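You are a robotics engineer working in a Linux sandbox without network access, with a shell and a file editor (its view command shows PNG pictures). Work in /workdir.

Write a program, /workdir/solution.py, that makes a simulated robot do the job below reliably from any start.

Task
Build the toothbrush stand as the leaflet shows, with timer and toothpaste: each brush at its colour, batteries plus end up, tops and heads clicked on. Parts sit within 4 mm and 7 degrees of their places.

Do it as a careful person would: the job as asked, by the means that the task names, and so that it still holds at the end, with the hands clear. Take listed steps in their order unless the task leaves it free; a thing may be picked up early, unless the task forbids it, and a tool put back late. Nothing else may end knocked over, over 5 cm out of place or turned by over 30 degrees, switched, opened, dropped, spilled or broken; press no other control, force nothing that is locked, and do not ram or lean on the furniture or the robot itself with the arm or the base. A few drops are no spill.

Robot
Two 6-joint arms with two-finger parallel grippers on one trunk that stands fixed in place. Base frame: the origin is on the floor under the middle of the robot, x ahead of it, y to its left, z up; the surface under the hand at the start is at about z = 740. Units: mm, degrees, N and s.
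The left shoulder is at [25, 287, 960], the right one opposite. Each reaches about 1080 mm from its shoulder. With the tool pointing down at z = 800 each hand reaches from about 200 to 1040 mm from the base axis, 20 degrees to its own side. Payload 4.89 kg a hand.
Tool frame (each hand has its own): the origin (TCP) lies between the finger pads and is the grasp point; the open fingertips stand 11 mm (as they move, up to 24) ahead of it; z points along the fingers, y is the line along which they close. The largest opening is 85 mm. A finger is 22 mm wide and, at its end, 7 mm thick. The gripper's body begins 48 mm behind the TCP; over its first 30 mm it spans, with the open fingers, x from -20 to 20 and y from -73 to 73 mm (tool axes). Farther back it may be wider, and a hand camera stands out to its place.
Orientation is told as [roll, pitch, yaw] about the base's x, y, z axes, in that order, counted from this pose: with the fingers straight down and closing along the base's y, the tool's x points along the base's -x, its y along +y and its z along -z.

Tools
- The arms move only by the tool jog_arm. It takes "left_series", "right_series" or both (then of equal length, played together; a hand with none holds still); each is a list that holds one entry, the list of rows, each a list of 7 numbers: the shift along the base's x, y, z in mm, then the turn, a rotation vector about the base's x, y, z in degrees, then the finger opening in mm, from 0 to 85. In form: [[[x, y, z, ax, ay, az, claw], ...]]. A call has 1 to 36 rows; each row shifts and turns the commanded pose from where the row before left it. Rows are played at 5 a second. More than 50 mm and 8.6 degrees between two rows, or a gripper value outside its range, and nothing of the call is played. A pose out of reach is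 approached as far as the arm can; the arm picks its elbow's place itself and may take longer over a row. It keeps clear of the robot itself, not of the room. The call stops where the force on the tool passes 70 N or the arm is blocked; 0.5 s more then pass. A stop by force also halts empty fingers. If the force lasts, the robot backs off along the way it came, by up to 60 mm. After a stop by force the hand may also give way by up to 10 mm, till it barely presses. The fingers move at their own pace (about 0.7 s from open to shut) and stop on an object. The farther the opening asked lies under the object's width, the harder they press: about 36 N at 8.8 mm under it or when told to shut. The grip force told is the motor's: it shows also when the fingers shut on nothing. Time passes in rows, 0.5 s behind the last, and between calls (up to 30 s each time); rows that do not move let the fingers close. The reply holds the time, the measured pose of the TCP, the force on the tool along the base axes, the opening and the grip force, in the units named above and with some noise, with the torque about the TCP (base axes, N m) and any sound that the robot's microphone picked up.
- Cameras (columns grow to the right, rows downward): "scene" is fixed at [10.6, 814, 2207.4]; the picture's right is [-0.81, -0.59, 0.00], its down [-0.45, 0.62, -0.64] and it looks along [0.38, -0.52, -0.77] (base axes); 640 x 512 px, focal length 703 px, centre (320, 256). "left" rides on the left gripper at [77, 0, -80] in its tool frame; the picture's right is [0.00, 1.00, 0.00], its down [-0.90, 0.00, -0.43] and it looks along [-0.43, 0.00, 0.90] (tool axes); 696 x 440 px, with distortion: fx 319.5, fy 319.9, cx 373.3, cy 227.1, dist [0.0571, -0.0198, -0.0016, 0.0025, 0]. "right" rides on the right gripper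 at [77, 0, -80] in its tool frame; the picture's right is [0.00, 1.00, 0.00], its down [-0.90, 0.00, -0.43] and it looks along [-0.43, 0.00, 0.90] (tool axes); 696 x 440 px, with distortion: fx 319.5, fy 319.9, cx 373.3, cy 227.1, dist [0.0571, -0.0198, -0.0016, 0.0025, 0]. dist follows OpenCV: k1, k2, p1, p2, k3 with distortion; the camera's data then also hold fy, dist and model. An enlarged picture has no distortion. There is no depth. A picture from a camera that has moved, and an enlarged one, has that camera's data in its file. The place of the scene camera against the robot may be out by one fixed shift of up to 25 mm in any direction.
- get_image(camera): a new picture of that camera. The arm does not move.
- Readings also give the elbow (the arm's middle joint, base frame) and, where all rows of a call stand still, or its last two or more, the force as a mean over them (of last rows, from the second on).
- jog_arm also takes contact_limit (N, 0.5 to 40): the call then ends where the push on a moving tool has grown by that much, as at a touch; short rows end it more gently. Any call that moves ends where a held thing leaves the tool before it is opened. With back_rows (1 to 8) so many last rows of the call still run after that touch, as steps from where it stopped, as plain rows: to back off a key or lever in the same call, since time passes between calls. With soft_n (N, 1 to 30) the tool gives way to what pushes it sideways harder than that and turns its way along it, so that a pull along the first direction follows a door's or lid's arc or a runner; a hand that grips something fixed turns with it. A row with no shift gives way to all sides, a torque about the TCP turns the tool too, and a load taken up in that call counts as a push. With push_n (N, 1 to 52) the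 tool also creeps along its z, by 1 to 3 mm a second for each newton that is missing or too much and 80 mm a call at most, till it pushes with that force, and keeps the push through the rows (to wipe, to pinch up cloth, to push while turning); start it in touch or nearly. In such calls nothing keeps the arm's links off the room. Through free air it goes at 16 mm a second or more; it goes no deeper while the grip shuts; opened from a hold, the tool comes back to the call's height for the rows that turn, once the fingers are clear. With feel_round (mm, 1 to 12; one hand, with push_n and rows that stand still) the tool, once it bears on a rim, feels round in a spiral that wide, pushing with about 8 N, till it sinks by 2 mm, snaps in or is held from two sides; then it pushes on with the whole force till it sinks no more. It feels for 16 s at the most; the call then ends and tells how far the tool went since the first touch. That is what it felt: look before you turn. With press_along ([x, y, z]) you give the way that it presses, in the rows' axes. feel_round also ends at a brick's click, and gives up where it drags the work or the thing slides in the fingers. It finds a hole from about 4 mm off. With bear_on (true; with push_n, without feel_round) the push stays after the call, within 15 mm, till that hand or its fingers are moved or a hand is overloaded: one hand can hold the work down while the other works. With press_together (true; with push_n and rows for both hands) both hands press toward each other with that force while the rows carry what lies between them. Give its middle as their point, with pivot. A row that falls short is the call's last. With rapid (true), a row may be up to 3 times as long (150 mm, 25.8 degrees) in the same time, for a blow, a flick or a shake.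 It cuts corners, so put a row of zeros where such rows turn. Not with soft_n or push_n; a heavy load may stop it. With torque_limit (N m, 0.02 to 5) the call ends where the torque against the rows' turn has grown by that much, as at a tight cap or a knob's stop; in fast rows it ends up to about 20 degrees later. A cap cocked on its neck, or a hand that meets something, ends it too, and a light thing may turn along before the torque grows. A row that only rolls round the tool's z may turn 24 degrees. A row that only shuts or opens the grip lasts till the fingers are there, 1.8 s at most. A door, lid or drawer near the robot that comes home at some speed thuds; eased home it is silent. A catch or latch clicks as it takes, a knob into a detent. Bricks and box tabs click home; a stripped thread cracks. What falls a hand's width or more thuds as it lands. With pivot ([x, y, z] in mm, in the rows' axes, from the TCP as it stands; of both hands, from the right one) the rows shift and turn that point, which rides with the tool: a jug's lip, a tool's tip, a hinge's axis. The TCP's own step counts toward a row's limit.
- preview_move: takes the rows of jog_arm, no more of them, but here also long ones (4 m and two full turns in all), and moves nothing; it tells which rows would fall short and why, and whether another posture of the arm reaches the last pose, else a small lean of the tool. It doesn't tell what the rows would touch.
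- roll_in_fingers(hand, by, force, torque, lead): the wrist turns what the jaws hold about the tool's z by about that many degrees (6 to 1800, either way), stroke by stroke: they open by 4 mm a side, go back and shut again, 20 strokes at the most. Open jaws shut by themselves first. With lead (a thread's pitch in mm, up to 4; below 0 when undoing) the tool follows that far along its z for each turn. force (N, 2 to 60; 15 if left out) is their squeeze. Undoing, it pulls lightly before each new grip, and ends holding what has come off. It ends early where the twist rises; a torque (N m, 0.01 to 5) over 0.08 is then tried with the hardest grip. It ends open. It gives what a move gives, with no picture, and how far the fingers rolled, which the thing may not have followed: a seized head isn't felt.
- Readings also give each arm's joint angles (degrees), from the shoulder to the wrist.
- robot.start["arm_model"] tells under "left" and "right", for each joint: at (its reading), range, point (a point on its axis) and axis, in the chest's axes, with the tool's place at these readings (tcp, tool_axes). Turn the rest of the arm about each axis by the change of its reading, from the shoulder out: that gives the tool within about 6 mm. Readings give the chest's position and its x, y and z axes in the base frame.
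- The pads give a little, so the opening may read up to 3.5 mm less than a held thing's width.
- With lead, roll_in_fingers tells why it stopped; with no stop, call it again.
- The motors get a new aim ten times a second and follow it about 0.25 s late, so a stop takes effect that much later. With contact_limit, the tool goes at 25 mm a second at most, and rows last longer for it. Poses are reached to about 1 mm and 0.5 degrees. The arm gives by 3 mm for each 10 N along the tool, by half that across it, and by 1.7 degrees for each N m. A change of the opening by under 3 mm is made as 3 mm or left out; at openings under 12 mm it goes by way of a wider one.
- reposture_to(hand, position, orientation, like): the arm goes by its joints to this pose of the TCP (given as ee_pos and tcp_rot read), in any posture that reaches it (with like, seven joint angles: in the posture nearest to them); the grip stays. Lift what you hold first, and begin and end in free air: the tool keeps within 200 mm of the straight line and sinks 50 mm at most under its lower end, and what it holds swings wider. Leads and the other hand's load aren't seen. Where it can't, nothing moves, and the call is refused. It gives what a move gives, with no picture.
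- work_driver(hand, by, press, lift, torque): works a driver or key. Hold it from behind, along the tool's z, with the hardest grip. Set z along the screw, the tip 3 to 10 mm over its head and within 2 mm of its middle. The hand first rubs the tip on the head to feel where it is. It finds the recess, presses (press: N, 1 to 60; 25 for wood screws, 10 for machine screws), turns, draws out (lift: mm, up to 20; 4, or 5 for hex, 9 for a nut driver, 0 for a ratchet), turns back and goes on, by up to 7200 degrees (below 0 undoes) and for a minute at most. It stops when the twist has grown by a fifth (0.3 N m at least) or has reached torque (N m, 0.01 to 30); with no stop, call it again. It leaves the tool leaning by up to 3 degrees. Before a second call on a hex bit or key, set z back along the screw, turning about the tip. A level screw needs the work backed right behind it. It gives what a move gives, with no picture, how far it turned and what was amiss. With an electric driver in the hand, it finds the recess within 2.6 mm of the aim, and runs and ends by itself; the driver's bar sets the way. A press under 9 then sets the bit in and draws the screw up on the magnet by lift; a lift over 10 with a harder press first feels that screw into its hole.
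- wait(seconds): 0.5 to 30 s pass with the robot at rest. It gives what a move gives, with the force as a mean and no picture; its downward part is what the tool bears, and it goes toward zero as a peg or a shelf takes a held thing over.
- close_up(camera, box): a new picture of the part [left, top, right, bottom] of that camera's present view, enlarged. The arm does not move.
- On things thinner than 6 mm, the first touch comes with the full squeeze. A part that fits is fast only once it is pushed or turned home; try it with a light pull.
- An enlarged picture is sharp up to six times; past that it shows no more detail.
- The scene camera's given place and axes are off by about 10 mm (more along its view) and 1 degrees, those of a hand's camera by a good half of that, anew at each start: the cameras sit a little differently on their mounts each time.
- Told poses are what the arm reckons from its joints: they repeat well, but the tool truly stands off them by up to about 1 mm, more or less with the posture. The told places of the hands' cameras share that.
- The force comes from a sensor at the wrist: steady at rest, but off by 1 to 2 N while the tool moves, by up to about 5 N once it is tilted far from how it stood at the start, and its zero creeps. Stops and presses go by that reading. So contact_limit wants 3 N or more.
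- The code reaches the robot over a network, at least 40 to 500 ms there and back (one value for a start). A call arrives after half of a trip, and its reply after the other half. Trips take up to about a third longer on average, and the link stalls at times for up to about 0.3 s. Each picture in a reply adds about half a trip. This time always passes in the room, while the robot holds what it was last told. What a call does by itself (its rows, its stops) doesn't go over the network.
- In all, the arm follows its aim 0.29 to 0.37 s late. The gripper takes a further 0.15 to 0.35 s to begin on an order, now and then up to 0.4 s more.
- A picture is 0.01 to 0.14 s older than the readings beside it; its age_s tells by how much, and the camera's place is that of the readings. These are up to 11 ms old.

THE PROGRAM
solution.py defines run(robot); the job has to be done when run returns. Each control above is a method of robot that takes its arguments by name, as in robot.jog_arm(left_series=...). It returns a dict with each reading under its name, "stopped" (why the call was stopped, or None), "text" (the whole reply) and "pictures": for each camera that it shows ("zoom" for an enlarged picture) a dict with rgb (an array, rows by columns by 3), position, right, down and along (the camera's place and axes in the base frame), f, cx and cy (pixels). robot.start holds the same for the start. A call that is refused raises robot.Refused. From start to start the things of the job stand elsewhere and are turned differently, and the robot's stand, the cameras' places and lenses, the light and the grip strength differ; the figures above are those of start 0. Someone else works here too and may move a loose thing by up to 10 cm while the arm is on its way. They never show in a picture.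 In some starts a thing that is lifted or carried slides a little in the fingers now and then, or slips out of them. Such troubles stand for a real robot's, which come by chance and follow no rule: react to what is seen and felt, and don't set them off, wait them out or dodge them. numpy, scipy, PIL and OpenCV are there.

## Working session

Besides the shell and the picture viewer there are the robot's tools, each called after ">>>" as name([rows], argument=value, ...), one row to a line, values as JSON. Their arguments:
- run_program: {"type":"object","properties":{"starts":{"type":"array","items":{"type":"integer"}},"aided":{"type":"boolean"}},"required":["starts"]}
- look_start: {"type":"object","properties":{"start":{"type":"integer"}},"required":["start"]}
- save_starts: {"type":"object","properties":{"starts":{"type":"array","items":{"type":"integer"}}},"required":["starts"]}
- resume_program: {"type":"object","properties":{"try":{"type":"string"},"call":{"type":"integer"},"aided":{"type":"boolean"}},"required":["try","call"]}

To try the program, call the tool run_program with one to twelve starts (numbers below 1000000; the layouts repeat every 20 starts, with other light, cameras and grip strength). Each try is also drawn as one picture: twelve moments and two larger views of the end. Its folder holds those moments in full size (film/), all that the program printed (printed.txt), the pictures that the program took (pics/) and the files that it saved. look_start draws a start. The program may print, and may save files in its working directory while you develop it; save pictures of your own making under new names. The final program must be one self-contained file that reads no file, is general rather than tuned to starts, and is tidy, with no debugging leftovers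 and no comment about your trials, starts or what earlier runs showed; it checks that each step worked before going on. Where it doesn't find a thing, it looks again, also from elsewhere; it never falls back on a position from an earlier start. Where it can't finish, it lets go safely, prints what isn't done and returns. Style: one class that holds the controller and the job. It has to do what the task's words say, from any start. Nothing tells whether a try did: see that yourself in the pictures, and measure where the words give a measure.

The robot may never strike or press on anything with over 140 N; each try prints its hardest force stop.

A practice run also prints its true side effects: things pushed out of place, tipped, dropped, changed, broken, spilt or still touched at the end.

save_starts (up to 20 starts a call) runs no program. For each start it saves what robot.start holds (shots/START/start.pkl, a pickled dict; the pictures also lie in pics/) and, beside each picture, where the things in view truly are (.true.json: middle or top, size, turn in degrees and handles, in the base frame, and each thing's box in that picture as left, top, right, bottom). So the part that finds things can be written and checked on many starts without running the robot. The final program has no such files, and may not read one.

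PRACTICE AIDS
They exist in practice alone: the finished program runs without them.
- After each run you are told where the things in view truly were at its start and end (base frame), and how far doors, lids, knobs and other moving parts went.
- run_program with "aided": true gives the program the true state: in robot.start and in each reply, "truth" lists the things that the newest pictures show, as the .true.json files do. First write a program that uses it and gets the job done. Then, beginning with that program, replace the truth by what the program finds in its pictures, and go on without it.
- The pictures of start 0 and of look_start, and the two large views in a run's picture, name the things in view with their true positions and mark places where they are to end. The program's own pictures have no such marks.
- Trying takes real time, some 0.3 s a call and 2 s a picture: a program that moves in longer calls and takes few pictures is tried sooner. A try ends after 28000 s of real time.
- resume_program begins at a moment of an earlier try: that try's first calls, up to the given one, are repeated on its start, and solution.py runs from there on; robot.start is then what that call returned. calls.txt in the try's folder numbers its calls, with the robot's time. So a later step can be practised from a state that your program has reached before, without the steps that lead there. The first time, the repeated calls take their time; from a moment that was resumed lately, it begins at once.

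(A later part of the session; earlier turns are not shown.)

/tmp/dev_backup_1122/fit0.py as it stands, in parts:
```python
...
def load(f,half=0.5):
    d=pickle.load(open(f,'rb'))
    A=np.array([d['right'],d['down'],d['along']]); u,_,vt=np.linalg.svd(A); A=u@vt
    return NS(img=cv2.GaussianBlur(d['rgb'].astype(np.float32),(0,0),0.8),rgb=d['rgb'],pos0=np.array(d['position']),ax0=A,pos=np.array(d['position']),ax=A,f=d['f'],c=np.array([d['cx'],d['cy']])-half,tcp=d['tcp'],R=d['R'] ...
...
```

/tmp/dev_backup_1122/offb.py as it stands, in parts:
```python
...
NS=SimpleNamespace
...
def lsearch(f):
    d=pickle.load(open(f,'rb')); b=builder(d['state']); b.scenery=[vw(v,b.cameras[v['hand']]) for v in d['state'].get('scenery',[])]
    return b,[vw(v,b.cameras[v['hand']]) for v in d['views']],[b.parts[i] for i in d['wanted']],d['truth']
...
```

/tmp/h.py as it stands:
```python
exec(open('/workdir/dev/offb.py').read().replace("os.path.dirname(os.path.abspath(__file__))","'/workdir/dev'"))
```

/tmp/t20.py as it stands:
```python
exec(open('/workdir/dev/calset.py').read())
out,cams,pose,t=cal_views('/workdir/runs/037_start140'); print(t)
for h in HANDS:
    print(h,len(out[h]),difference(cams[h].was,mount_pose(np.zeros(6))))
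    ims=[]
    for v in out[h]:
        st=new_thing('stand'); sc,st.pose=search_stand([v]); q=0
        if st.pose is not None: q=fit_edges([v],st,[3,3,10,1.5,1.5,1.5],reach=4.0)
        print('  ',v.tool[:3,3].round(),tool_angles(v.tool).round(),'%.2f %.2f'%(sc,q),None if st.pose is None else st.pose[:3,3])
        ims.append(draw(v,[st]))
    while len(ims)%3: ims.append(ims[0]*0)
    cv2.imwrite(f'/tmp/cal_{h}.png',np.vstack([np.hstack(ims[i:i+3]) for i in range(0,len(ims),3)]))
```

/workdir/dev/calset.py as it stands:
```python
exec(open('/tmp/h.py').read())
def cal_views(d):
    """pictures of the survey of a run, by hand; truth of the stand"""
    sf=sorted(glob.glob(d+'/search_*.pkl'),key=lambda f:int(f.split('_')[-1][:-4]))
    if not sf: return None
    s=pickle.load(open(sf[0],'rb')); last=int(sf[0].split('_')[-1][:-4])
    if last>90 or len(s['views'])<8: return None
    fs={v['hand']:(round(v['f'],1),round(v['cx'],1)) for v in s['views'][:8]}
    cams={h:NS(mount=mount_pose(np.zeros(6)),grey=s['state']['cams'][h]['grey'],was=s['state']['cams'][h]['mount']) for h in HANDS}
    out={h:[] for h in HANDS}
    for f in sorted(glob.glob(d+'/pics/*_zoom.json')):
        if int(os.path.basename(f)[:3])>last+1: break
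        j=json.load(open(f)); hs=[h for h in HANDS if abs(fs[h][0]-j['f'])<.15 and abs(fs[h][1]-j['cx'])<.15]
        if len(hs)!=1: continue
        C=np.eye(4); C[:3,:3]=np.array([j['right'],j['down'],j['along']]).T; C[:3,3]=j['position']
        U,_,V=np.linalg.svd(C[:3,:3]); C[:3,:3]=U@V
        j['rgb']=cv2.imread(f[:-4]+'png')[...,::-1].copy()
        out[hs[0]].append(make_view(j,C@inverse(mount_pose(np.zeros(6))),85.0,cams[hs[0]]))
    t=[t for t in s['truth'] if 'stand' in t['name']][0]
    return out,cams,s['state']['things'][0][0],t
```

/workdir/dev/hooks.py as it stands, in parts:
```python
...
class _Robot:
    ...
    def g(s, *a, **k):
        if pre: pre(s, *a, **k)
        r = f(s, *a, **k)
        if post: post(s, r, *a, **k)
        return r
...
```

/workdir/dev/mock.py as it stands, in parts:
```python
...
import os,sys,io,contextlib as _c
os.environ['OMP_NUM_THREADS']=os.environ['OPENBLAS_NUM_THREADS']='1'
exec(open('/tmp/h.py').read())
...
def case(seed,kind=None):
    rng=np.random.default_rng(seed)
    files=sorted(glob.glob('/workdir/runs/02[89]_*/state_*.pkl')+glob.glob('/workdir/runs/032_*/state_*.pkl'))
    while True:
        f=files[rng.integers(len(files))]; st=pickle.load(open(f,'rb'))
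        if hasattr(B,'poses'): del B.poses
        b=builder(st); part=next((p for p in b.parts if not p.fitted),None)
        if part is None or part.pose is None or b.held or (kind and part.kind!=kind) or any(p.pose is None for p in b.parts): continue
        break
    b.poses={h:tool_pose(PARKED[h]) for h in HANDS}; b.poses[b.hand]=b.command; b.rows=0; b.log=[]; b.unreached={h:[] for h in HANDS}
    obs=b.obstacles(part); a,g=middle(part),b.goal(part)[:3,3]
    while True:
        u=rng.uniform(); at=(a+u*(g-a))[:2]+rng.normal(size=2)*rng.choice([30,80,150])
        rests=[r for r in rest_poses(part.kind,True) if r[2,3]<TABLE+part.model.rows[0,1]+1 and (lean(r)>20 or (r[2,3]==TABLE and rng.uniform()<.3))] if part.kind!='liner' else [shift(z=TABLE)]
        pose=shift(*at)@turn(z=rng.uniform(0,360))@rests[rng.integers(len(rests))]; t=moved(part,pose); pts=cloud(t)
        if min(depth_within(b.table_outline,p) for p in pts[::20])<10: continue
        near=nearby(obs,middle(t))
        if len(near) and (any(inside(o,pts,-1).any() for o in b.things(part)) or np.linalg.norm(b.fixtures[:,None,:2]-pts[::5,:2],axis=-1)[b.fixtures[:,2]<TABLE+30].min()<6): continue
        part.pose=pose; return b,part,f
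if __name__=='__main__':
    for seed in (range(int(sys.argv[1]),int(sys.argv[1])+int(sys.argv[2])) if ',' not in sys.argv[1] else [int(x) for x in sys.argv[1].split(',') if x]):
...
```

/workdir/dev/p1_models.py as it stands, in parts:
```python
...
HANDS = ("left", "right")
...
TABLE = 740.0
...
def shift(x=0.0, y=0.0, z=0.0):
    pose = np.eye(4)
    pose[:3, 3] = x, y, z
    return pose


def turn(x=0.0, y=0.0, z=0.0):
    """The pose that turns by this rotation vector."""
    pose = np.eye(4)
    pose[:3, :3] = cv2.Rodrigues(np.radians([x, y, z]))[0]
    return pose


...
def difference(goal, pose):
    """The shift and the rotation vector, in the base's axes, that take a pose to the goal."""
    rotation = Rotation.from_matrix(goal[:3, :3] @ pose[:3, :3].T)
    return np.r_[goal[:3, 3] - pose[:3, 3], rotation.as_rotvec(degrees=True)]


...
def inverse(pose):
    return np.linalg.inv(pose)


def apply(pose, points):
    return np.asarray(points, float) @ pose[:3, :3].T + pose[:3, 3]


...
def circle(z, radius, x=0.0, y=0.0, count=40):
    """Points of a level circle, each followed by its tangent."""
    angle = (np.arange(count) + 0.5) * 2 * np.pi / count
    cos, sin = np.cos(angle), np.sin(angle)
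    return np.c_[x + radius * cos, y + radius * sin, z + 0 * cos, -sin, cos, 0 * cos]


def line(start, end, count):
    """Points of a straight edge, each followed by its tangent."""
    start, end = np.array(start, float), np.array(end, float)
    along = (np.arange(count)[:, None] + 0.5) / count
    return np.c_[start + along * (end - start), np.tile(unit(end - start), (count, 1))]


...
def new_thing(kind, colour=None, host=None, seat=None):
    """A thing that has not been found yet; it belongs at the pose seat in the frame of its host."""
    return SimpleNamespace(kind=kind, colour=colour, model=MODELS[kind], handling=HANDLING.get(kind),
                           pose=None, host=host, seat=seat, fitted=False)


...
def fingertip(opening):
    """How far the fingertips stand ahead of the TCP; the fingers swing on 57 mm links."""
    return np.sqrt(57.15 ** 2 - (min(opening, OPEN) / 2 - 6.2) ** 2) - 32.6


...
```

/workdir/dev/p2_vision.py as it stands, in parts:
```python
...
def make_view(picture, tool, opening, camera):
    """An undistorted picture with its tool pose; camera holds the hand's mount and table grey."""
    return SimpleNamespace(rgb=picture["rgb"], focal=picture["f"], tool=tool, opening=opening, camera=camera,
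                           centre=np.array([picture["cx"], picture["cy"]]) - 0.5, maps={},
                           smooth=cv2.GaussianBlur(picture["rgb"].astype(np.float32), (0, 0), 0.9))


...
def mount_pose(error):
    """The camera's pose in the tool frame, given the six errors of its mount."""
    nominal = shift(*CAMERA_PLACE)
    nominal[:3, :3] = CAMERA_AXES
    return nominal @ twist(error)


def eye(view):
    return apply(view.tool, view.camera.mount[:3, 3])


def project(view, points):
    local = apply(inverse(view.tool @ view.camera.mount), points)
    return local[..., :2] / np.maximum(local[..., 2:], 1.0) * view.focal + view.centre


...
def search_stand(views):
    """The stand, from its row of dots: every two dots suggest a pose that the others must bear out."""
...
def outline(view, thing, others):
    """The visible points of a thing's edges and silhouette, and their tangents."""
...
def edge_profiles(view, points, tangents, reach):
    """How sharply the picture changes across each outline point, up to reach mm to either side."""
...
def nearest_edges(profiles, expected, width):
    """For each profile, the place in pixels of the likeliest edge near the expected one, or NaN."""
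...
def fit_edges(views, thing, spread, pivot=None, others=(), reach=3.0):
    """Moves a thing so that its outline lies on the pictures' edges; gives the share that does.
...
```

```bash
cd /workdir/dev; python - <<'EOF'
s=open('calset.py').read()
a=s.index("    for f in sorted(glob.glob(d+'/pics"); b=s.index("        C=np.eye(4)")
s=s[:a]+'''    n=sum('close_up' in l and int(l.split()[0])<=last for l in open(d+'/calls.txt')); hs=['left']
    for k,f in enumerate(sorted(glob.glob(d+'/pics/*_zoom.json'))[:n]):
        j=json.load(open(f))
        if k==4: hs=['right']
        if abs(fs['left'][0]-j['f'])>.15: hs=['left']; continue
'''+s[b:]
open('calset.py','w').write(s)
EOF
python /tmp/t20.py
```

```text
{'name': 'stone stand', 'centre': [695.0, -113.0, 753.0], 'size': [350.0, 80.0, 26.0], 'yaw': 62.0, 'tilt': 0, 'foot_top_z': [740.0, 766.0]}
left 6 [  8.25   0.98 -16.82   0.23  -0.05   0.49]
   [ 461.   60. 1064.] [  0. -10.] 0.44 0.62 [ 693.85 -106.67  732.23]
   [ 670.   60. 1064.] [  0. -10.] 0.82 0.96 [ 700.5  -109.37  725.75]
   [ 671.  359. 1064.] [  0. -10.] 0.36 0.83 [698.62 -97.18 736.01]
   [ 461.  360. 1064.] [  0. -10.] 0.00 0.00 None
   [695. -69. 933.] [-0. -5.] 0.71 0.94 [ 701.5  -110.73  726.76]
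   [ 696. -112.  955.] [ 80. -15.] 0.68 0.95 [ 694.   -108.43  726.29]
right 8 [-3.31 -0.27 -5.07 -0.39 -0.12  0.25]
   [ 460. -459. 1064.] [ -0. -10.] 0.28 0.18 [ 663.87 -375.98  739.39]
   [ 670. -459. 1064.] [ -0. -10.] 0.77 0.96 [ 686.86 -114.06  733.77]
   [ 670. -199. 1064.] [ -0. -10.] 0.96 0.91 [ 687.85 -113.62  734.35]
   [ 460. -199. 1063.] [ -0. -10.] 0.84 0.94 [ 688.26 -112.62  733.33]
   [ 688. -115.  953.] [-80. -15.] 0.95 0.96 [ 691.77 -107.14  736.13]
   [687. -71. 931.] [ 0. -5.] 0.93 0.94 [ 689.58 -113.47  735.46]
   [ 688. -113.  953.] [ 80. -15.] 0.96 0.97 [ 693.95 -117.49  736.26]
   [ 683. -150.  992.] [ -0. -20.] 0.93 0.95 [ 687.88 -113.12  736.55]
```

View /tmp/cal_left.png

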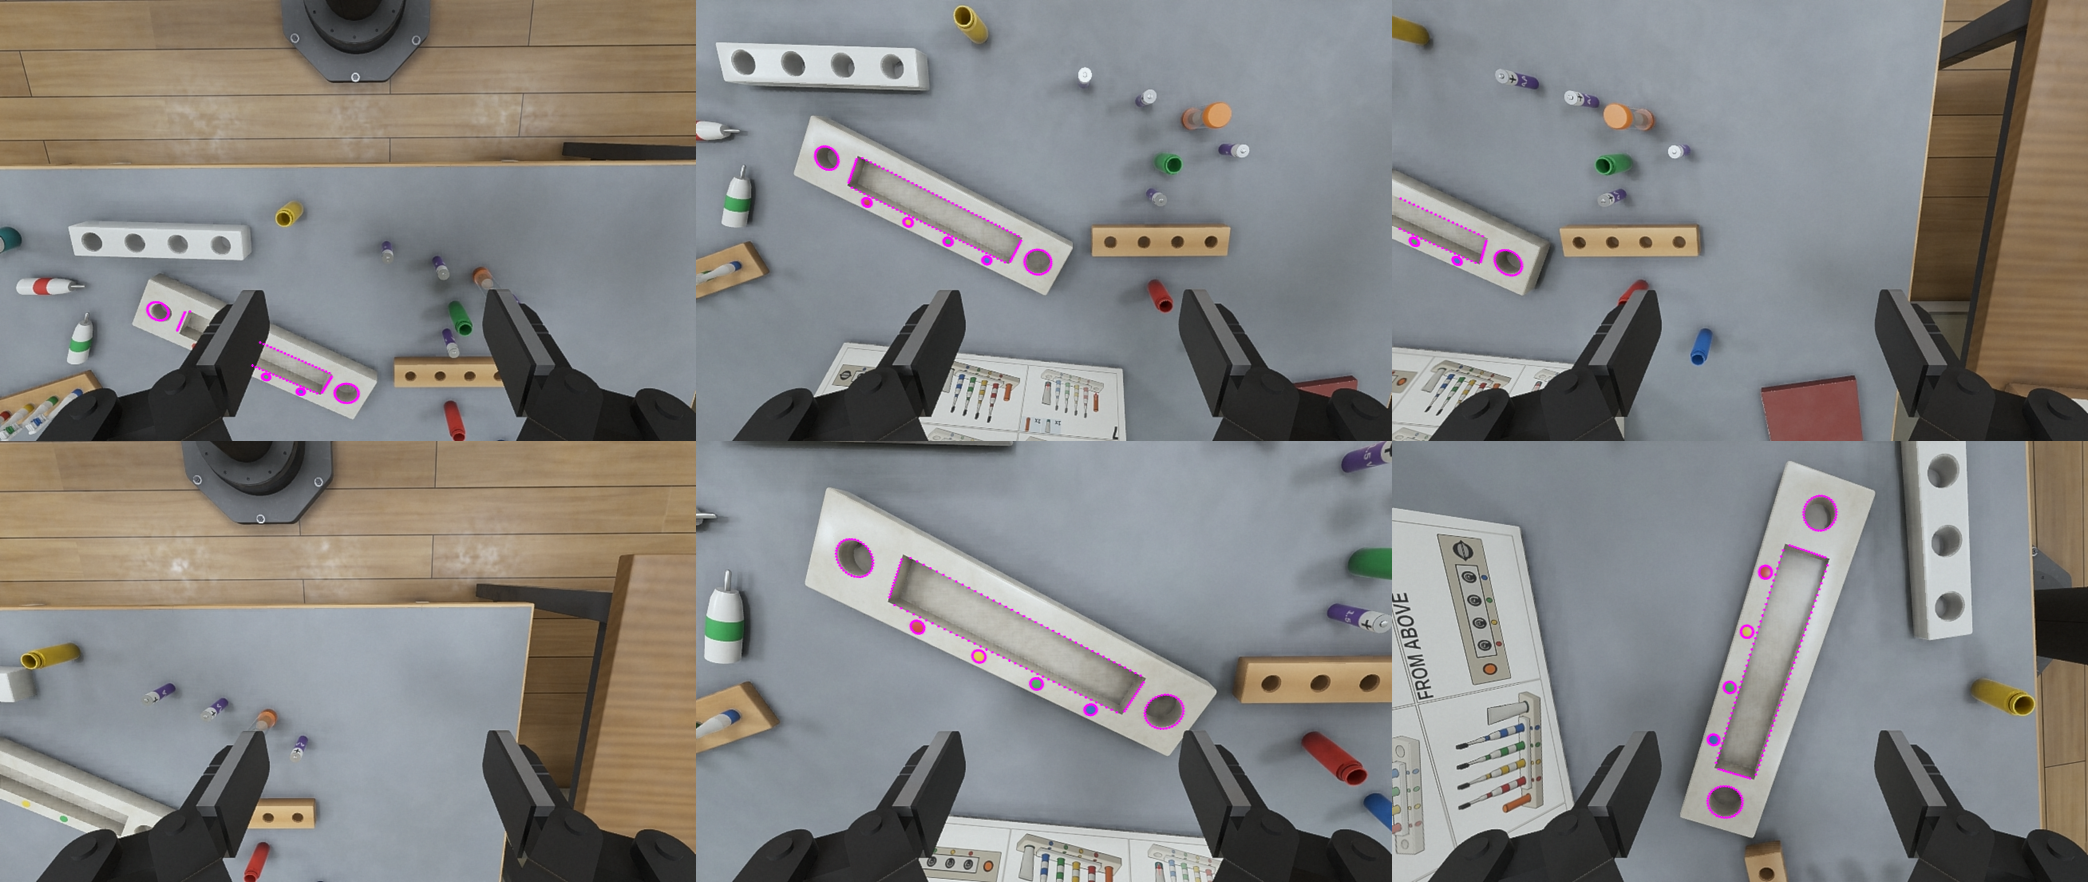

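```bash
cd /workdir/dev; cat > /tmp/t21.py <<'EOF'
exec(open('/workdir/dev/calset.py').read())
out,cams,pose,t=cal_views('/workdir/runs/037_start147')
ims=[]
for h in HANDS:
    v=out[h][-1]; v.camera.mount=cams[h].was; tip=fingertip(85); Z=5
    im=cv2.resize(v.rgb[...,::-1],None,fx=Z,fy=Z,interpolation=cv2.INTER_CUBIC); im=(255*(im/255.)**.6).astype(np.uint8)
    for s in (-1,1):
        for p in [[x,s*y,z] for x in (-11,11) for y in (42.5,50) for z in (tip,tip-38)]:
            q=project(v,apply(v.tool,p)); cv2.circle(im,tuple(np.round((q+.5)*Z-.5).astype(int)),3,(255,0,255),-1)
    ims.append(im[270*Z:440*Z,160*Z:590*Z])
cv2.imwrite('/tmp/fing.png',np.vstack(ims))
EOF
python /tmp/t21.py
```

```text
(no output)
```

View /tmp/fing.png

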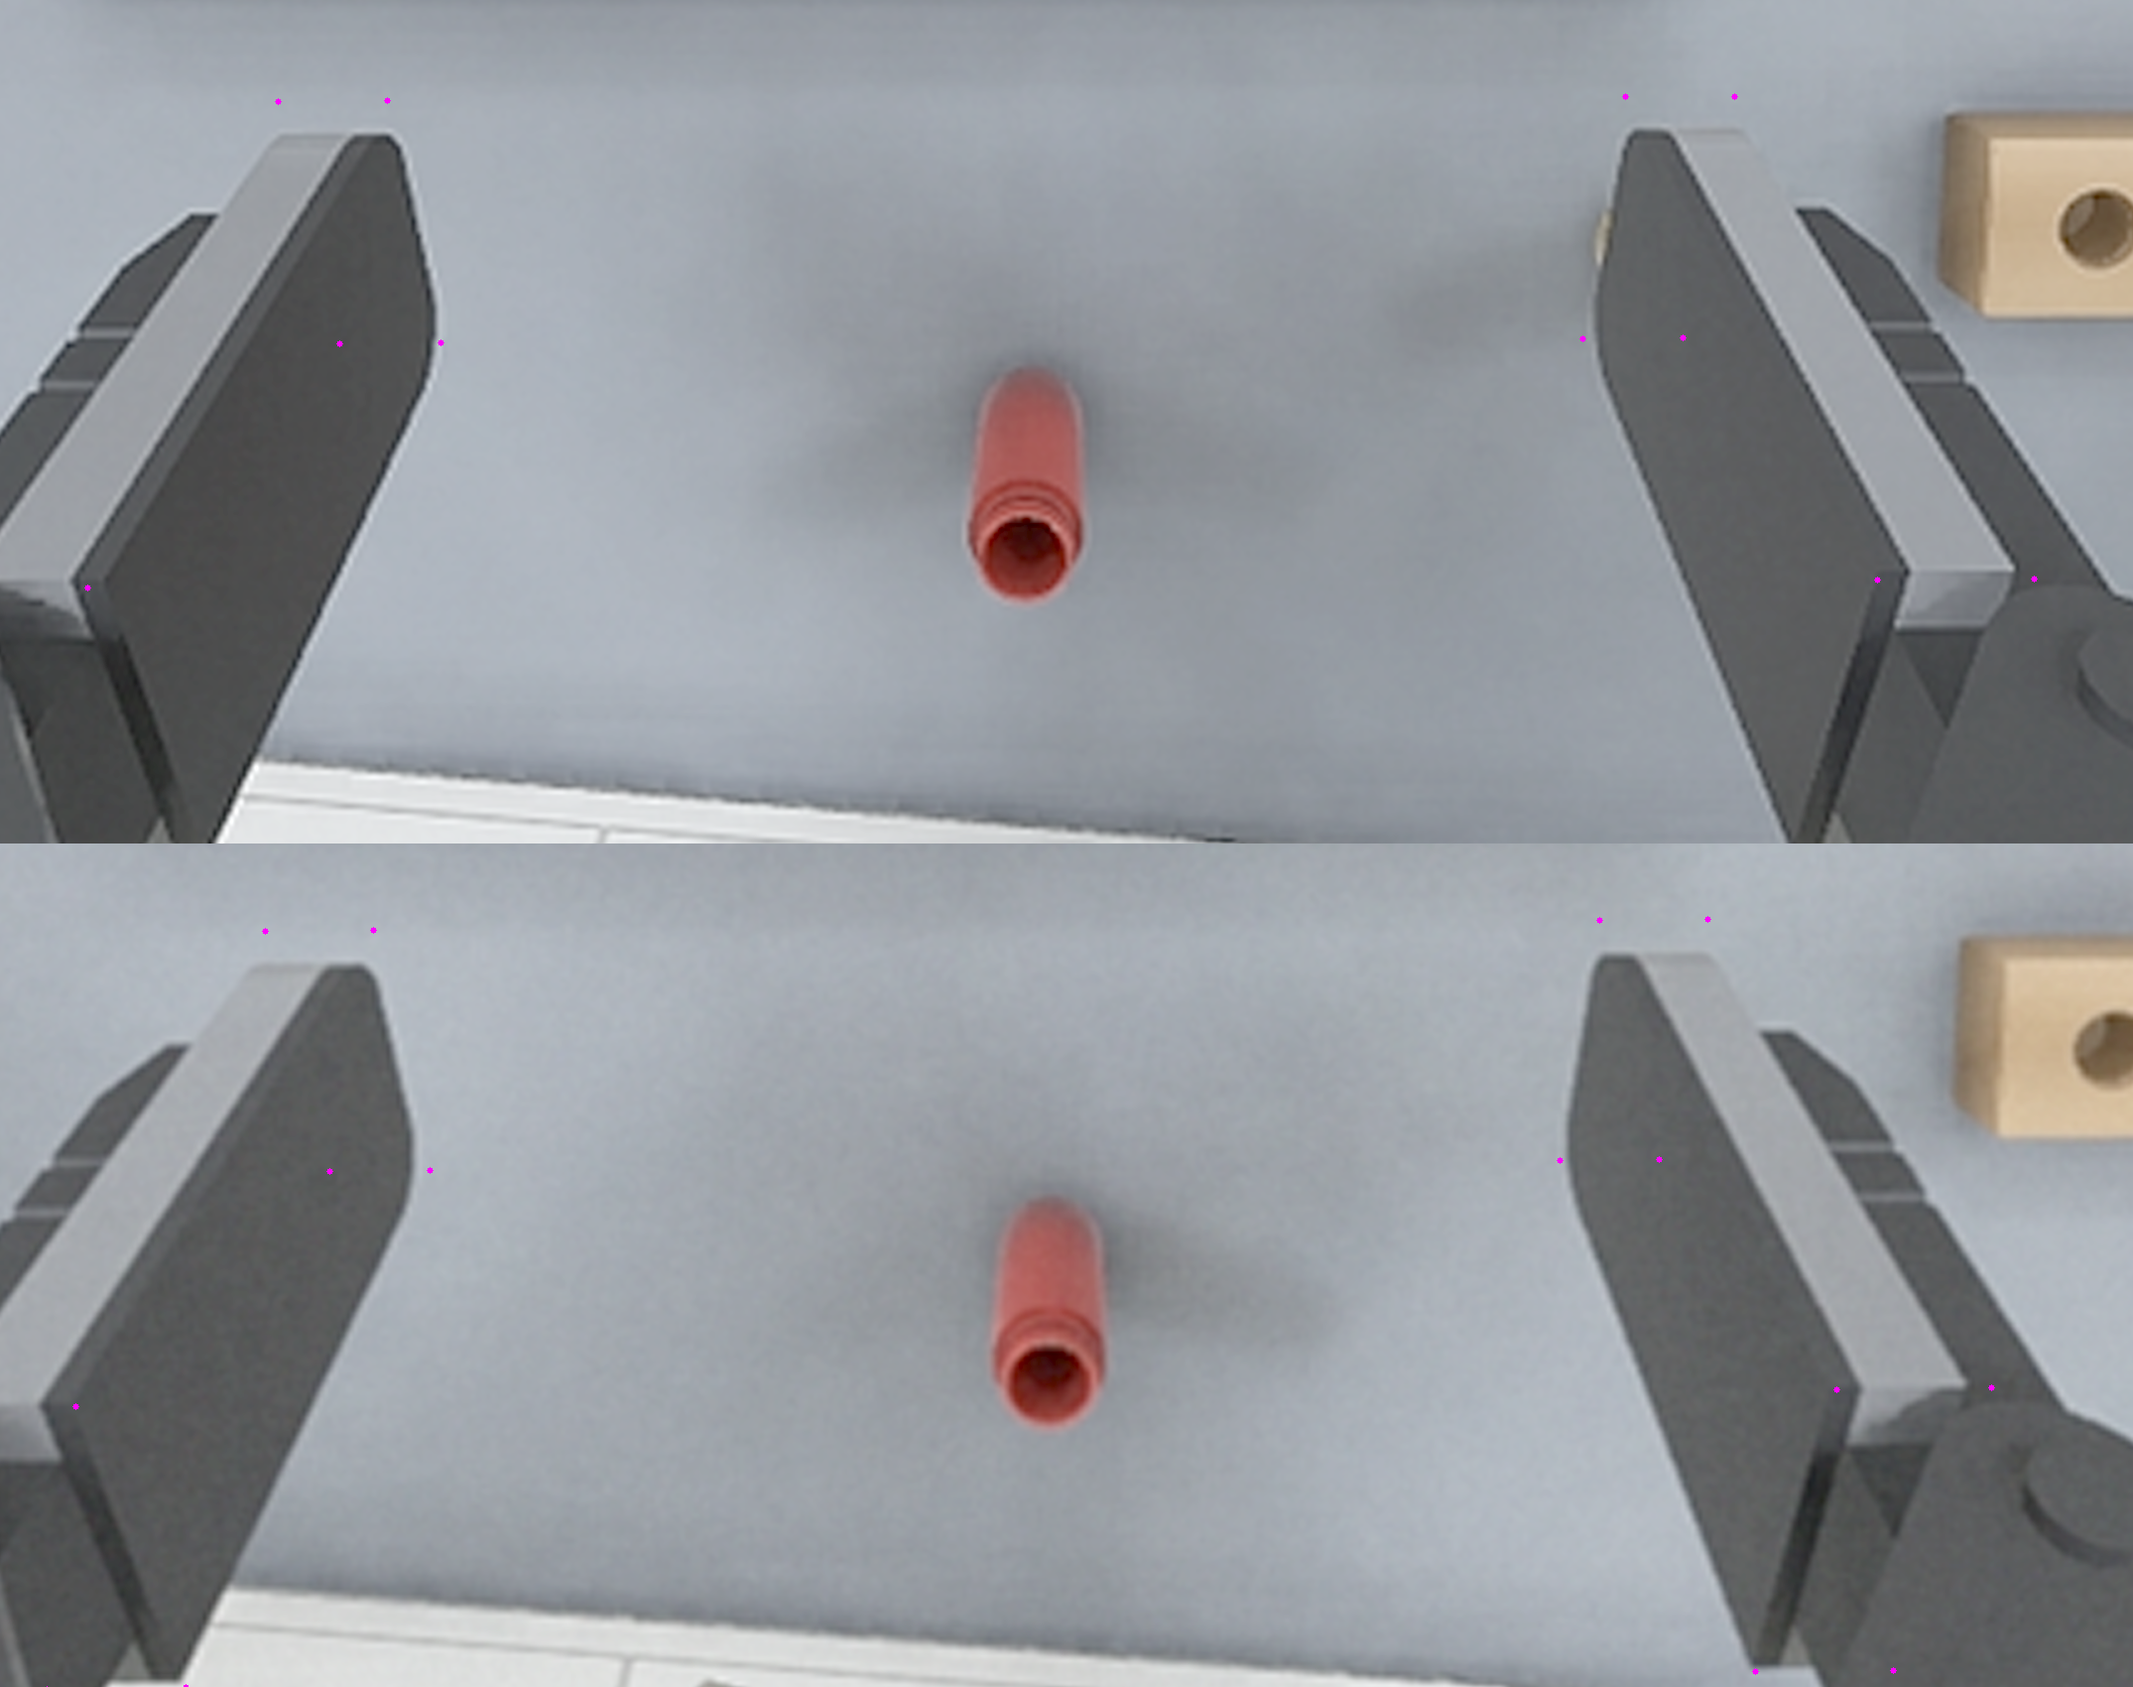

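```bash
cd /workdir/dev; cat > /tmp/t22.py <<'EOF'
import os
os.environ['OMP_NUM_THREADS']=os.environ['OPENBLAS_NUM_THREADS']='1'
exec(open('/workdir/dev/calset.py').read())
data=[]; seen=set()
for d in sorted(glob.glob('/workdir/runs/02[89]_*')+glob.glob('/workdir/runs/03[2-7]_*'),reverse=True):
    if d.split('start')[1] in seen: continue
    r=cal_views(d)
    if r is None: continue
    seen.add(d.split('start')[1]); out,cams,pose,t=r
    for h in HANDS:
        M=[]
        for v in out[h]:
            alone=new_thing('stand'); alone.pose=search_stand([v])[1]
            if alone.pose is None or np.abs(difference(alone.pose,pose)).max()>30: continue
            q=fit_edges([v],alone,[3,3,10,1.5,1.5,1.5],reach=4.0)
            if q<.5: continue
            p=edge_profiles(v,*outline(v,alone,()),1.0); g=nearest_edges(p,np.zeros(len(p.points)),2.0); good=np.isfinite(g)
            M.append(dict(q=q,tool=v.tool,f=v.focal,c=v.centre,local=apply(inverse(alone.pose),p.points[good]),seen=p.pixels[good]+g[good,None]*p.normals[good],normals=p.normals[good],scale=p.scale))
        data.append(dict(run=d.split('/')[-1],hand=h,M=M,truth=t,pose=pose,was=cams[h].was,grey=cams[h].grey,pics=[dict(rgb=v.rgb,f=v.focal,cx=v.centre[0]+.5,cy=v.centre[1]+.5) for v in out[h]]))
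pickle.dump(data,open('/tmp/caldata.pkl','wb')); print(len(data),[len(x['M']) for x in data])
EOF
time python /tmp/t22.py
```

```text
48 [4, 7, 8, 7, 10, 9, 9, 6, 9, 9, 5, 7, 8, 7, 8, 9, 10, 8, 8, 10, 8, 7, 8, 7, 8, 9, 10, 8, 10, 8, 8, 10, 10, 8, 8, 10, 10, 8, 9, 8, 9, 6, 4, 8, 9, 8, 5, 7]
real	0m28.467s
user	0m27.381s
sys	0m1.568s
```

```bash
cd /workdir/dev; cat > /tmp/t23.py <<'EOF'
import os
os.environ['OMP_NUM_THREADS']=os.environ['OPENBLAS_NUM_THREADS']='1'
exec(open('/tmp/h.py').read())
data=pickle.load(open('/tmp/caldata.pkl','rb'))
def lines(g):
    zt,yf,xf,xn,yb=g
    return [l for s in (-1,1) for l in (line([-6,s*yf,zt],[6,s*yf,zt],8),line([xf,s*yf,-22],[xf,s*yf,4],12),line([xn,s*yb,-22],[xn,s*yb,4],12))]
G=[10.0,42.9,-11,11,44.2]
def solve(x,zs=0.6,n_eff=None,minq=.5,sub=None,fingers=None,fw=1.0):
    M=[m for m in x['M'] if m['q']>=minq]
    if sub is not None: M=sub(M)
    cam=NS(mount=None); spread=np.array([6,6,6,.7,.7,.7,50,50,zs,50]); start=x['pose']
    def misses(v):
        cam.mount=mount_pose(v[:6]); pose=shift(*v[6:9])@shift(z=TABLE-start[2,3])@start@turn(z=v[9])
        r=[((project(NS(tool=m['tool'],camera=cam,focal=m['f'],centre=m['c']),apply(pose,m['local']))-m['seen'])*m['normals']).sum(-1)/m['scale'] for m in M]
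        return r,pose
    def fm(v):
        if fingers is None: return []
        m=M[0]; return [fw*((project(NS(tool=np.eye(4),camera=cam,focal=m['f'],centre=m['c']),fingers['local'])-fingers['seen'])*fingers['normals']).sum(-1)/fingers['scale']]
    sol=np.zeros(10); w=1 if n_eff is None else (n_eff/200)**.5
    for loss in ('linear','cauchy'):
        sol=least_squares(lambda v:np.concatenate([*misses(v)[0],*fm(v),v/spread/w]),sol,loss=loss,f_scale=.4).x
    r,pose=misses(sol); return cam.mount,pose,[float(np.mean(np.abs(g)<.6)) for g in r]
def finger_matches(x,mount,g=G,reach=2.0):
    cam=NS(mount=mount,grey=x['grey']); E=np.vstack(lines(g))
    rgb=np.median([p['rgb'] for p in x['pics']],0).astype(np.uint8)
    v=make_view(x['pics'][0]|dict(rgb=rgb),np.eye(4),85,cam)
    p=edge_profiles(v,E[:,:3],E[:,3:],reach); gaps=nearest_edges(p,np.zeros(len(E)),reach*p.scale); good=np.isfinite(gaps)
    return dict(local=E[good,:3],seen=p.pixels[good]+gaps[good,None]*p.normals[good],normals=p.normals[good],scale=p.scale,good=good,gaps=gaps/p.scale,f=v.focal,c=v.centre)
if __name__=='__main__':
    rows=[]
    for x in data:
        mount,pose,_=solve(x,0.01); F=finger_matches(x,mount); x['F']=F; x['m0']=mount
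        k=np.cumsum([0,8,12,12,8,12,12]); rows.append([np.nanmedian(F['gaps'][a:b]) for a,b in zip(k,k[1:])]+[np.nanstd(F['gaps'][a:b]) for a,b in zip(k,k[1:])])
        print(x['run'],x['hand'][0],np.array(rows[-1]))
    print(np.nanmedian(rows,0),np.nanstd(rows,0))
    pickle.dump(data,open('/tmp/caldata.pkl','wb'))
EOF
python /tmp/t23.py
```

```text
037_start159 l [ 0.88 -0.42 -0.88  0.02  0.89  1.51  0.06  0.06  0.11  0.02  0.09  0.16]
037_start159 r [-0.35 -0.51 -1.    0.13  0.27  0.71  0.01  0.04  0.08  0.01  0.02  0.04]
037_start156 l [0.38 0.66 0.5  0.39 0.37 0.53 0.01 0.07 0.06 0.01 0.03 0.06]
037_start156 r [-0.2  -0.2  -0.34 -0.18 -0.31 -0.17  0.01  0.02  0.03  0.01  0.03  0.02]
037_start147 l [ 0.5  -0.21 -0.55 -0.6  -0.05  0.3   0.02  0.03  0.05  0.01  0.    0.03]
037_start147 r [ 0.58 -0.13 -0.27 -0.87 -0.52 -0.35  0.01  0.02  0.05  0.02  0.05  0.04]
037_start146 l [ 0.51  0.16 -0.02 -0.55 -0.15 -0.01  0.01  0.01  0.01  0.02  0.03  0.01]
037_start146 r [ 0.2   0.02 -0.29 -0.49 -0.18  0.07  0.01  0.01  0.03  0.01  0.02  0.02]
037_start144 l [ 0.87  0.28  0.21 -0.44 -0.13  0.04  0.01  0.03  0.04  0.01  0.01  0.01]
037_start144 r [ 1.    0.55  0.37 -0.61 -0.09  0.14  0.02  0.05  0.03  0.01  0.01  0.02]
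037_start140 l [-0.33 -0.75 -1.03 -0.49 -0.39 -0.07  0.02  0.09  0.11  0.03  0.04  0.02]
037_start140 r [ 0.14 -0.39 -0.74 -0.63 -0.17  0.14  0.01  0.04  0.08  0.02  0.02  0.01]
035_start153 l [ 0.37  0.55  0.54 -0.58 -0.65 -0.67  0.02  0.06  0.06  0.01  0.05  0.06]
035_start153 r [ 0.44 -0.07 -0.34 -0.87 -0.53 -0.31  0.01  0.01  0.03  0.01  0.05  0.04]
035_start151 l [ 0.44  0.29  0.25 -0.59 -0.22 -0.24  0.01  0.03  0.03  0.02  0.03  0.03]
035_start151 r [ 0.05  0.1  -0.11 -0.14 -0.1   0.09  0.01  0.02  0.03  0.01  0.01  0.01]
035_start149 l [ 0.4  -0.01 -0.06 -0.76 -0.35 -0.33  0.01  0.01  0.03  0.01  0.04  0.03]
035_start149 r [ 0.19 -0.08 -0.3  -0.51 -0.22 -0.02  0.02  0.01  0.03  0.01  0.02  0.02]
035_start145 l [ 0.46  0.06 -0.22 -0.26  0.13  0.42  0.01  0.02  0.04  0.01  0.01  0.04]
035_start145 r [ 0.17 -0.43 -0.75 -1.12 -0.54 -0.28  0.01  0.05  0.08  0.02  0.05  0.03]
034_start136 l [ 0.61  0.47  0.31 -0.24 -0.04  0.14  0.01  0.04  0.03  0.01  0.01  0.02]
034_start136 r [ 1.    0.53  0.44 -0.89 -0.55 -0.47  0.01  0.04  0.05  0.01  0.15  0.05]
034_start133 l [-0.02 -0.72 -0.99 -0.87 -0.25 -0.05  0.01  0.47  0.1   0.02  0.02  0.01]
034_start133 r [ 0.46 -0.03 -0.21 -0.93 -0.3  -0.23  0.01  0.01  0.02  0.02  0.03  0.02]
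034_start131 l [-0.03 -0.4  -0.65 -0.33 -0.22  0.06  0.01  0.04  0.08  0.01  0.03  0.01]
034_start131 r [-0.02 -0.36 -0.57 -0.48 -0.45 -0.2   0.02  0.03  0.05  0.01  0.05  0.02]
034_start129 l [ 0.05 -0.32 -0.52 -0.63 -0.25 -0.08  0.02  0.03  0.05  0.01  0.03  0.02]
034_start129 r [ 0.17 -0.26 -0.52 -0.62 -0.41 -0.13  0.01  0.03  0.06  0.01  0.05  0.02]
032_start128 l [ 0.48  0.15 -0.04 -0.34  0.03  0.23  0.01  0.01  0.01  0.01  0.01  0.02]
032_start128 r [ 0.71  0.24  0.14 -0.6  -0.2  -0.09  0.01  0.02  0.02  0.01  0.01  0.01]
032_start125 l [-0.39 -0.58 -0.81 -0.5  -0.48 -0.33  0.01  0.29  0.09  0.01  0.04  0.04]
032_start125 r [ 0.07 -0.69 -0.94 -1.44 -1.   -0.91  0.01  0.31  0.11  0.02  0.38  0.09]
032_start123 l [ 0.69  0.14 -0.14 -0.47  0.27  0.54  0.01  0.01  0.02  0.02  0.03  0.06]
032_start123 r [ 0.36 -0.25 -0.62 -0.48  0.24  0.58  0.02  0.03  0.07  0.02  0.03  0.07]
032_start122 l [ 0.21 -0.2  -0.4  -0.49 -0.03  0.15  0.01  0.02  0.04  0.02  0.01  0.02]
032_start122 r [ 0.62  0.03 -0.15 -1.07 -0.32 -0.19  0.01  0.01  0.03  0.02  0.03  0.01]
032_start121 l [ 0.7   0.03 -0.21 -0.44  0.25  0.48  0.02  0.01  0.03  0.02  0.02  0.04]
032_start121 r [ 0.8   0.14 -0.1  -0.81 -0.15  0.06  0.02  0.01  0.01  0.02  0.02  0.02]
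032_start118 l [-0.14 -0.34 -0.52 -0.64 -0.65 -0.5   0.01  0.03  0.05  0.01  0.07  0.06]
032_start118 r [ 0.3  -0.33 -0.39 -1.1  -0.7  -0.63  0.01  0.04  0.05  0.02  0.07  0.08]
028_start6 l [ 0.24 -0.34 -0.61 -0.53  0.03  0.27  0.01  0.04  0.07  0.01  0.02  0.03]
028_start6 r [-0.55 -0.59 -0.78 -0.49 -0.85 -0.73  0.01  0.23  0.09  0.01  0.73  0.09]
028_start19 l [ 0.31 -0.23 -0.43 -0.67 -0.42 -0.21  0.02  0.03  0.05  0.01  0.04  0.02]
028_start19 r [ 0.05 -0.43 -0.67 -0.27 -0.17  0.08  0.01  0.06  0.08  0.01  0.03  0.01]
028_start104 l [ 0.75  0.07 -0.15 -0.92 -0.21  0.03  0.02  0.01  0.02  0.01  0.01  0.01]
028_start104 r [ 0.66  0.33  0.33 -0.57 -0.19 -0.17  0.02  0.04  0.04  0.01  0.01  0.02]
028_start0 l [ 0.75  0.41  0.26 -0.22  0.26  0.44  0.01  0.04  0.03  0.    0.02  0.05]
028_start0 r [ 0.05  0.02 -0.2  -0.16 -0.1   0.08  0.01  0.13  0.02  0.01  0.02  0.02]
[ 0.37 -0.08 -0.3  -0.54 -0.2  -0.02  0.01  0.03  0.04  0.01  0.03  0.02] [0.37 0.36 0.42 0.33 0.34 0.41 0.01 0.09 0.03 0.01 0.11 0.03]
```

```bash
cd /workdir/dev; cat > /tmp/t24.py <<'EOF'
__name__='m'
exec(open('/tmp/t23.py').read())
def res(x,mount,E):
    F=x['F']; return ((project(NS(tool=np.eye(4),camera=NS(mount=mount),focal=F['f'],centre=F['c']),E[F['good'],:3])-F['seen'])*F['normals']).sum(-1)/F['scale']
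geo=lambda p:[p[0],42.5,p[1],11,p[2]]
p=least_squares(lambda p:np.concatenate([res(x,x['m0'],np.vstack(lines(geo(p)))) for x in data]),[10,-11,44.2],loss='soft_l1',f_scale=.4).x; print('geo',p)
E=np.vstack(lines(geo(p)))
def report(tag,**k):
    R=[]
    for x in data:
        F=dict(x['F'],local=E[x['F']['good'],:3]); mount,pose,sh=solve(x,fingers=F if k.get('fw') else None,**k); t=x['truth']
        r=res(x,mount,E); x[tag]=mount
        R.append([*(pose[:2,3]-t['centre'][:2]),pose[2,3]-740,np.median(np.abs(r)),np.median(sh),*difference(mount,mount_pose(np.zeros(6)))])
    R=np.array(R); print(tag,'mean',R.mean(0),'\n    std',R.std(0),'\n    max',np.abs(R).max(0), 'minq %.2f'%R[:,4].min()); return R
report('old'); report('z',zs=.01); report('zq',zs=.01,minq=.7)
for fw in (3,6): report(f'f{fw}',zs=.01,minq=.7,fw=fw)
report('fz',zs=.6,minq=.7,fw=6)
EOF
python /tmp/t24.py
```

```text
geo [ 10.28 -10.35  44.34]
old mean [ 0.12 -0.15 -0.98  0.31  0.92  1.01 -0.26 -0.62 -0.07  0.04  0.04] 
    std [0.82 0.91 0.65 0.18 0.04 4.43 3.79 5.88 0.39 0.32 0.31] 
    max [ 1.58  1.8   2.25  0.89  0.98  9.96 12.06 13.78  0.89  0.75  0.68] minq 0.82
z mean [ 0.1  -0.12 -0.5   0.31  0.92  1.25 -0.22 -1.02 -0.07  0.02  0.05] 
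    std [0.84 0.89 0.71 0.19 0.04 4.36 3.81 5.96 0.39 0.33 0.32] 
    max [ 1.58  1.8   1.89  0.89  0.98  9.96 12.06 13.78  0.89  0.76  0.68] minq 0.82
zq mean [ 0.14  1.63 -0.43  1.88  0.92  1.22  1.53 -1.1  -0.07  0.02  0.06] 
    std [ 0.91 12.12  0.69 10.86  0.03  4.29 12.08  6.    0.39  0.33  0.32] 
    max [ 2.61 84.5   1.89 76.34  0.98  9.96 80.18 15.57  0.88  0.76  0.74] minq 0.82
f3 mean [ 0.12 -0.12 -0.61  0.1   0.92  1.2  -0.08 -0.93 -0.05  0.02  0.06] 
    std [0.85 0.9  0.65 0.12 0.04 4.29 3.77 5.84 0.4  0.31 0.32] 
    max [ 1.85  1.8   1.77  0.64  0.98  9.7  11.93 13.64  0.91  0.75  0.73] minq 0.79
f6 mean [ 0.12 -0.12 -0.7   0.03  0.92  1.22 -0.01 -0.86 -0.04  0.02  0.06] 
    std [0.86 0.9  0.57 0.01 0.04 4.3  3.77 5.91 0.39 0.3  0.32] 
    max [ 1.84  1.83  1.74  0.1   0.98  9.63 11.91 13.61  0.91  0.75  0.71] minq 0.78
fz mean [ 0.11 -0.13 -0.81  0.03  0.92  1.22 -0.02 -0.76 -0.04  0.02  0.06] 
    std [0.85 0.9  0.6  0.01 0.04 4.3  3.77 5.78 0.39 0.31 0.32] 
    max [ 1.54  1.83  3.21  0.05  0.98  9.63 11.91 12.56  0.91  0.75  0.73] minq 0.78
```

```bash
cd /workdir/dev; cat > /tmp/t25.py <<'EOF'
exec(open('/workdir/dev/calset.py').read())
for d in ['/workdir/runs/037_start140','/workdir/runs/037_start147']:
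    out,cams,pose,t=cal_views(d)
    sf=sorted(glob.glob(d+'/search_*.pkl'),key=lambda f:int(f.split('_')[-1][:-4]))[0]; b,views,_,_=lsearch(sf)
    for a,v in zip(out['left'][:4]+out['right'][:4],views):
        D=inverse(v.tool)@a.tool; print(difference(D,np.eye(4)), np.abs(a.rgb.astype(int)-v.rgb).max(), a.centre-v.centre)
EOF
python /tmp/t25.py
```

```text
[-0.73 -0.78  0.77  0.05  0.12 -0.01] 0 [0. 0.]
[-0.73 -0.62  0.77  0.08  0.12 -0.01] 0 [0. 0.]
[-1.02 -0.69  0.88  0.03  0.08 -0.  ] 0 [0. 0.]
[-0.74 -0.41  1.03  0.03  0.08  0.01] 0 [0. 0.]
[0.14 0.7  1.3  0.02 0.1  0.  ] 0 [0. 0.]
[0.14 0.79 1.3  0.03 0.1  0.01] 0 [0. 0.]
[0.34 0.7  1.33 0.02 0.1  0.01] 0 [0. 0.]
[0.5  0.8  1.53 0.   0.15 0.05] 0 [0. 0.]
[ 0.16  1.2   1.13  0.04  0.02 -0.08] 0 [0. 0.]
[ 0.38  1.39  1.08  0.04  0.03 -0.08] 0 [0. 0.]
[ 0.17  1.18  0.95  0.09  0.05 -0.03] 0 [0. 0.]
[-0.03  1.17  1.52  0.09  0.05 -0.02] 0 [0. 0.]
[ 0.02 -0.95  1.51  0.04  0.06 -0.08] 0 [0. 0.]
[-0.25 -1.12  1.48  0.03  0.06 -0.05] 0 [0. 0.]
[ 0.1  -1.07  1.99  0.02  0.09 -0.08] 0 [0. 0.]
[-0.18 -0.74  1.81  0.01  0.04 -0.06] 0 [0. 0.]
```

```bash
cd /workdir/dev; cat > /tmp/t26.py <<'EOF'
__name__='m'
exec(open('/tmp/t23.py').read())
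def res(x,mount,E):
    F=x['F']; return ((project(NS(tool=np.eye(4),camera=NS(mount=mount),focal=F['f'],centre=F['c']),E[F['good'],:3])-F['seen'])*F['normals']).sum(-1)/F['scale']
geo=lambda p:[p[0],42.5,p[1],11,p[2]]
p=least_squares(lambda p:np.concatenate([res(x,x['was'],np.vstack(lines(geo(p)))) for x in data]),[10,-11,44.2],loss='soft_l1',f_scale=.4).x; print('geo',p)
E=np.vstack(lines(geo(p)))
R=[]
for x in data:
    s=least_squares(lambda v:res(x,shift(*v)@x['was'],E),np.zeros(3),loss='cauchy',f_scale=.1); R.append([*s.x,np.median(np.abs(s.fun))]); print(x['run'],x['hand'][0],np.array(R[-1]))
R=np.array(R); print(np.median(R,0),R.std(0))
# free geometry with per-camera translation
geo2=lambda p:[p[0],p[1],p[2],p[3],p[4]]
f=lambda q:np.concatenate([res(x,shift(*q[5+3*i:8+3*i])@x['was'],np.vstack(lines(q[:5])))/.05 for i,x in enumerate(data)]+[q[5:]/.7/1, (q[:5]-geo(p))/2])
s=least_squares(f,np.r_[geo(p),R[:,:3].ravel()],loss='soft_l1',max_nfev=15); print(s.x[:5],np.median(np.abs(s.fun))*.05, s.x[5:].reshape(-1,3).mean(0))
EOF
python /tmp/t26.py
```

```text
geo [ 10.78 -10.69  44.1 ]
037_start159 l [-0.14  0.31  0.11  0.02]
037_start159 r [ 0.5  -0.13 -0.18  0.03]
037_start156 l [ 0.29 -0.19  0.13  0.03]
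037_start156 r [-0.11  0.45 -1.38  0.02]
037_start147 l [ 0.27 -0.34 -0.6   0.02]
037_start147 r [ 0.04  0.27 -0.09  0.02]
037_start146 l [ 0.39 -0.25  0.02  0.02]
037_start146 r [-0.03  0.16 -1.21  0.02]
037_start144 l [-0.09  0.14 -0.28  0.03]
037_start144 r [-0.15  0.16  0.14  0.03]
037_start140 l [-1.41 -0.02  6.01  0.03]
037_start140 r [-0.1   0.25  1.12  0.04]
035_start153 l [0.83 0.02 0.49 0.02]
035_start153 r [0.22 0.04 0.13 0.04]
035_start151 l [-0.26 -0.13  0.83  0.04]
035_start151 r [ 0.23 -0.05  0.31  0.01]
035_start149 l [ 0.49  0.05 -0.19  0.03]
035_start149 r [-0.45  0.14  0.26  0.01]
035_start145 l [ 0.15 -0.52 -0.33  0.02]
035_start145 r [0.06 0.42 0.01 0.03]
034_start136 l [0.29 0.13 0.32 0.01]
034_start136 r [0.67 0.04 0.49 0.03]
034_start133 l [ 0.17 -0.14 -0.04  0.04]
034_start133 r [-0.32  0.07 -0.43  0.02]
034_start131 l [-0.13  0.06 -0.12  0.01]
034_start131 r [-0.17  0.    0.33  0.01]
034_start129 l [-0.42  0.38  0.29  0.03]
034_start129 r [-0.53  0.56  0.03  0.04]
032_start128 l [-0.31  0.16  0.12  0.01]
032_start128 r [ 0.11 -0.05 -0.66  0.02]
032_start125 l [-0.65  0.1   0.66  0.03]
032_start125 r [0.53 0.26 0.14 0.03]
032_start123 l [ 0.06 -0.02 -0.21  0.01]
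032_start123 r [ 0.07 -0.   -0.28  0.01]
032_start122 l [-0.35 -0.16  0.31  0.04]
032_start122 r [ 0.09 -0.03 -0.17  0.01]
032_start121 l [ 0.08  0.22 -0.1   0.03]
032_start121 r [ 0.07  0.11 -0.01  0.03]
032_start118 l [-0.01  0.14  0.32  0.01]
032_start118 r [-0.1   0.23 -0.16  0.02]
028_start6 l [ 0.21 -0.06 -0.65  0.02]
028_start6 r [-0.13  0.08 -0.59  0.01]
028_start19 l [-0.34 -0.38  0.51  0.01]
028_start19 r [-0.21  0.01 -0.19  0.03]
028_start104 l [-0.07  0.21 -0.51  0.02]
028_start104 r [ 0.08 -0.1  -0.42  0.04]
028_start0 l [ 0.18 -0.15 -0.58  0.02]
028_start0 r [-0.59  0.08  0.81  0.01]
[0.02 0.06 0.   0.02] [0.37 0.21 0.99 0.01]
[ 11.6   42.84 -11.35  10.61  44.4 ] 0.019504632319601273 [0.04 0.05 0.18]
```

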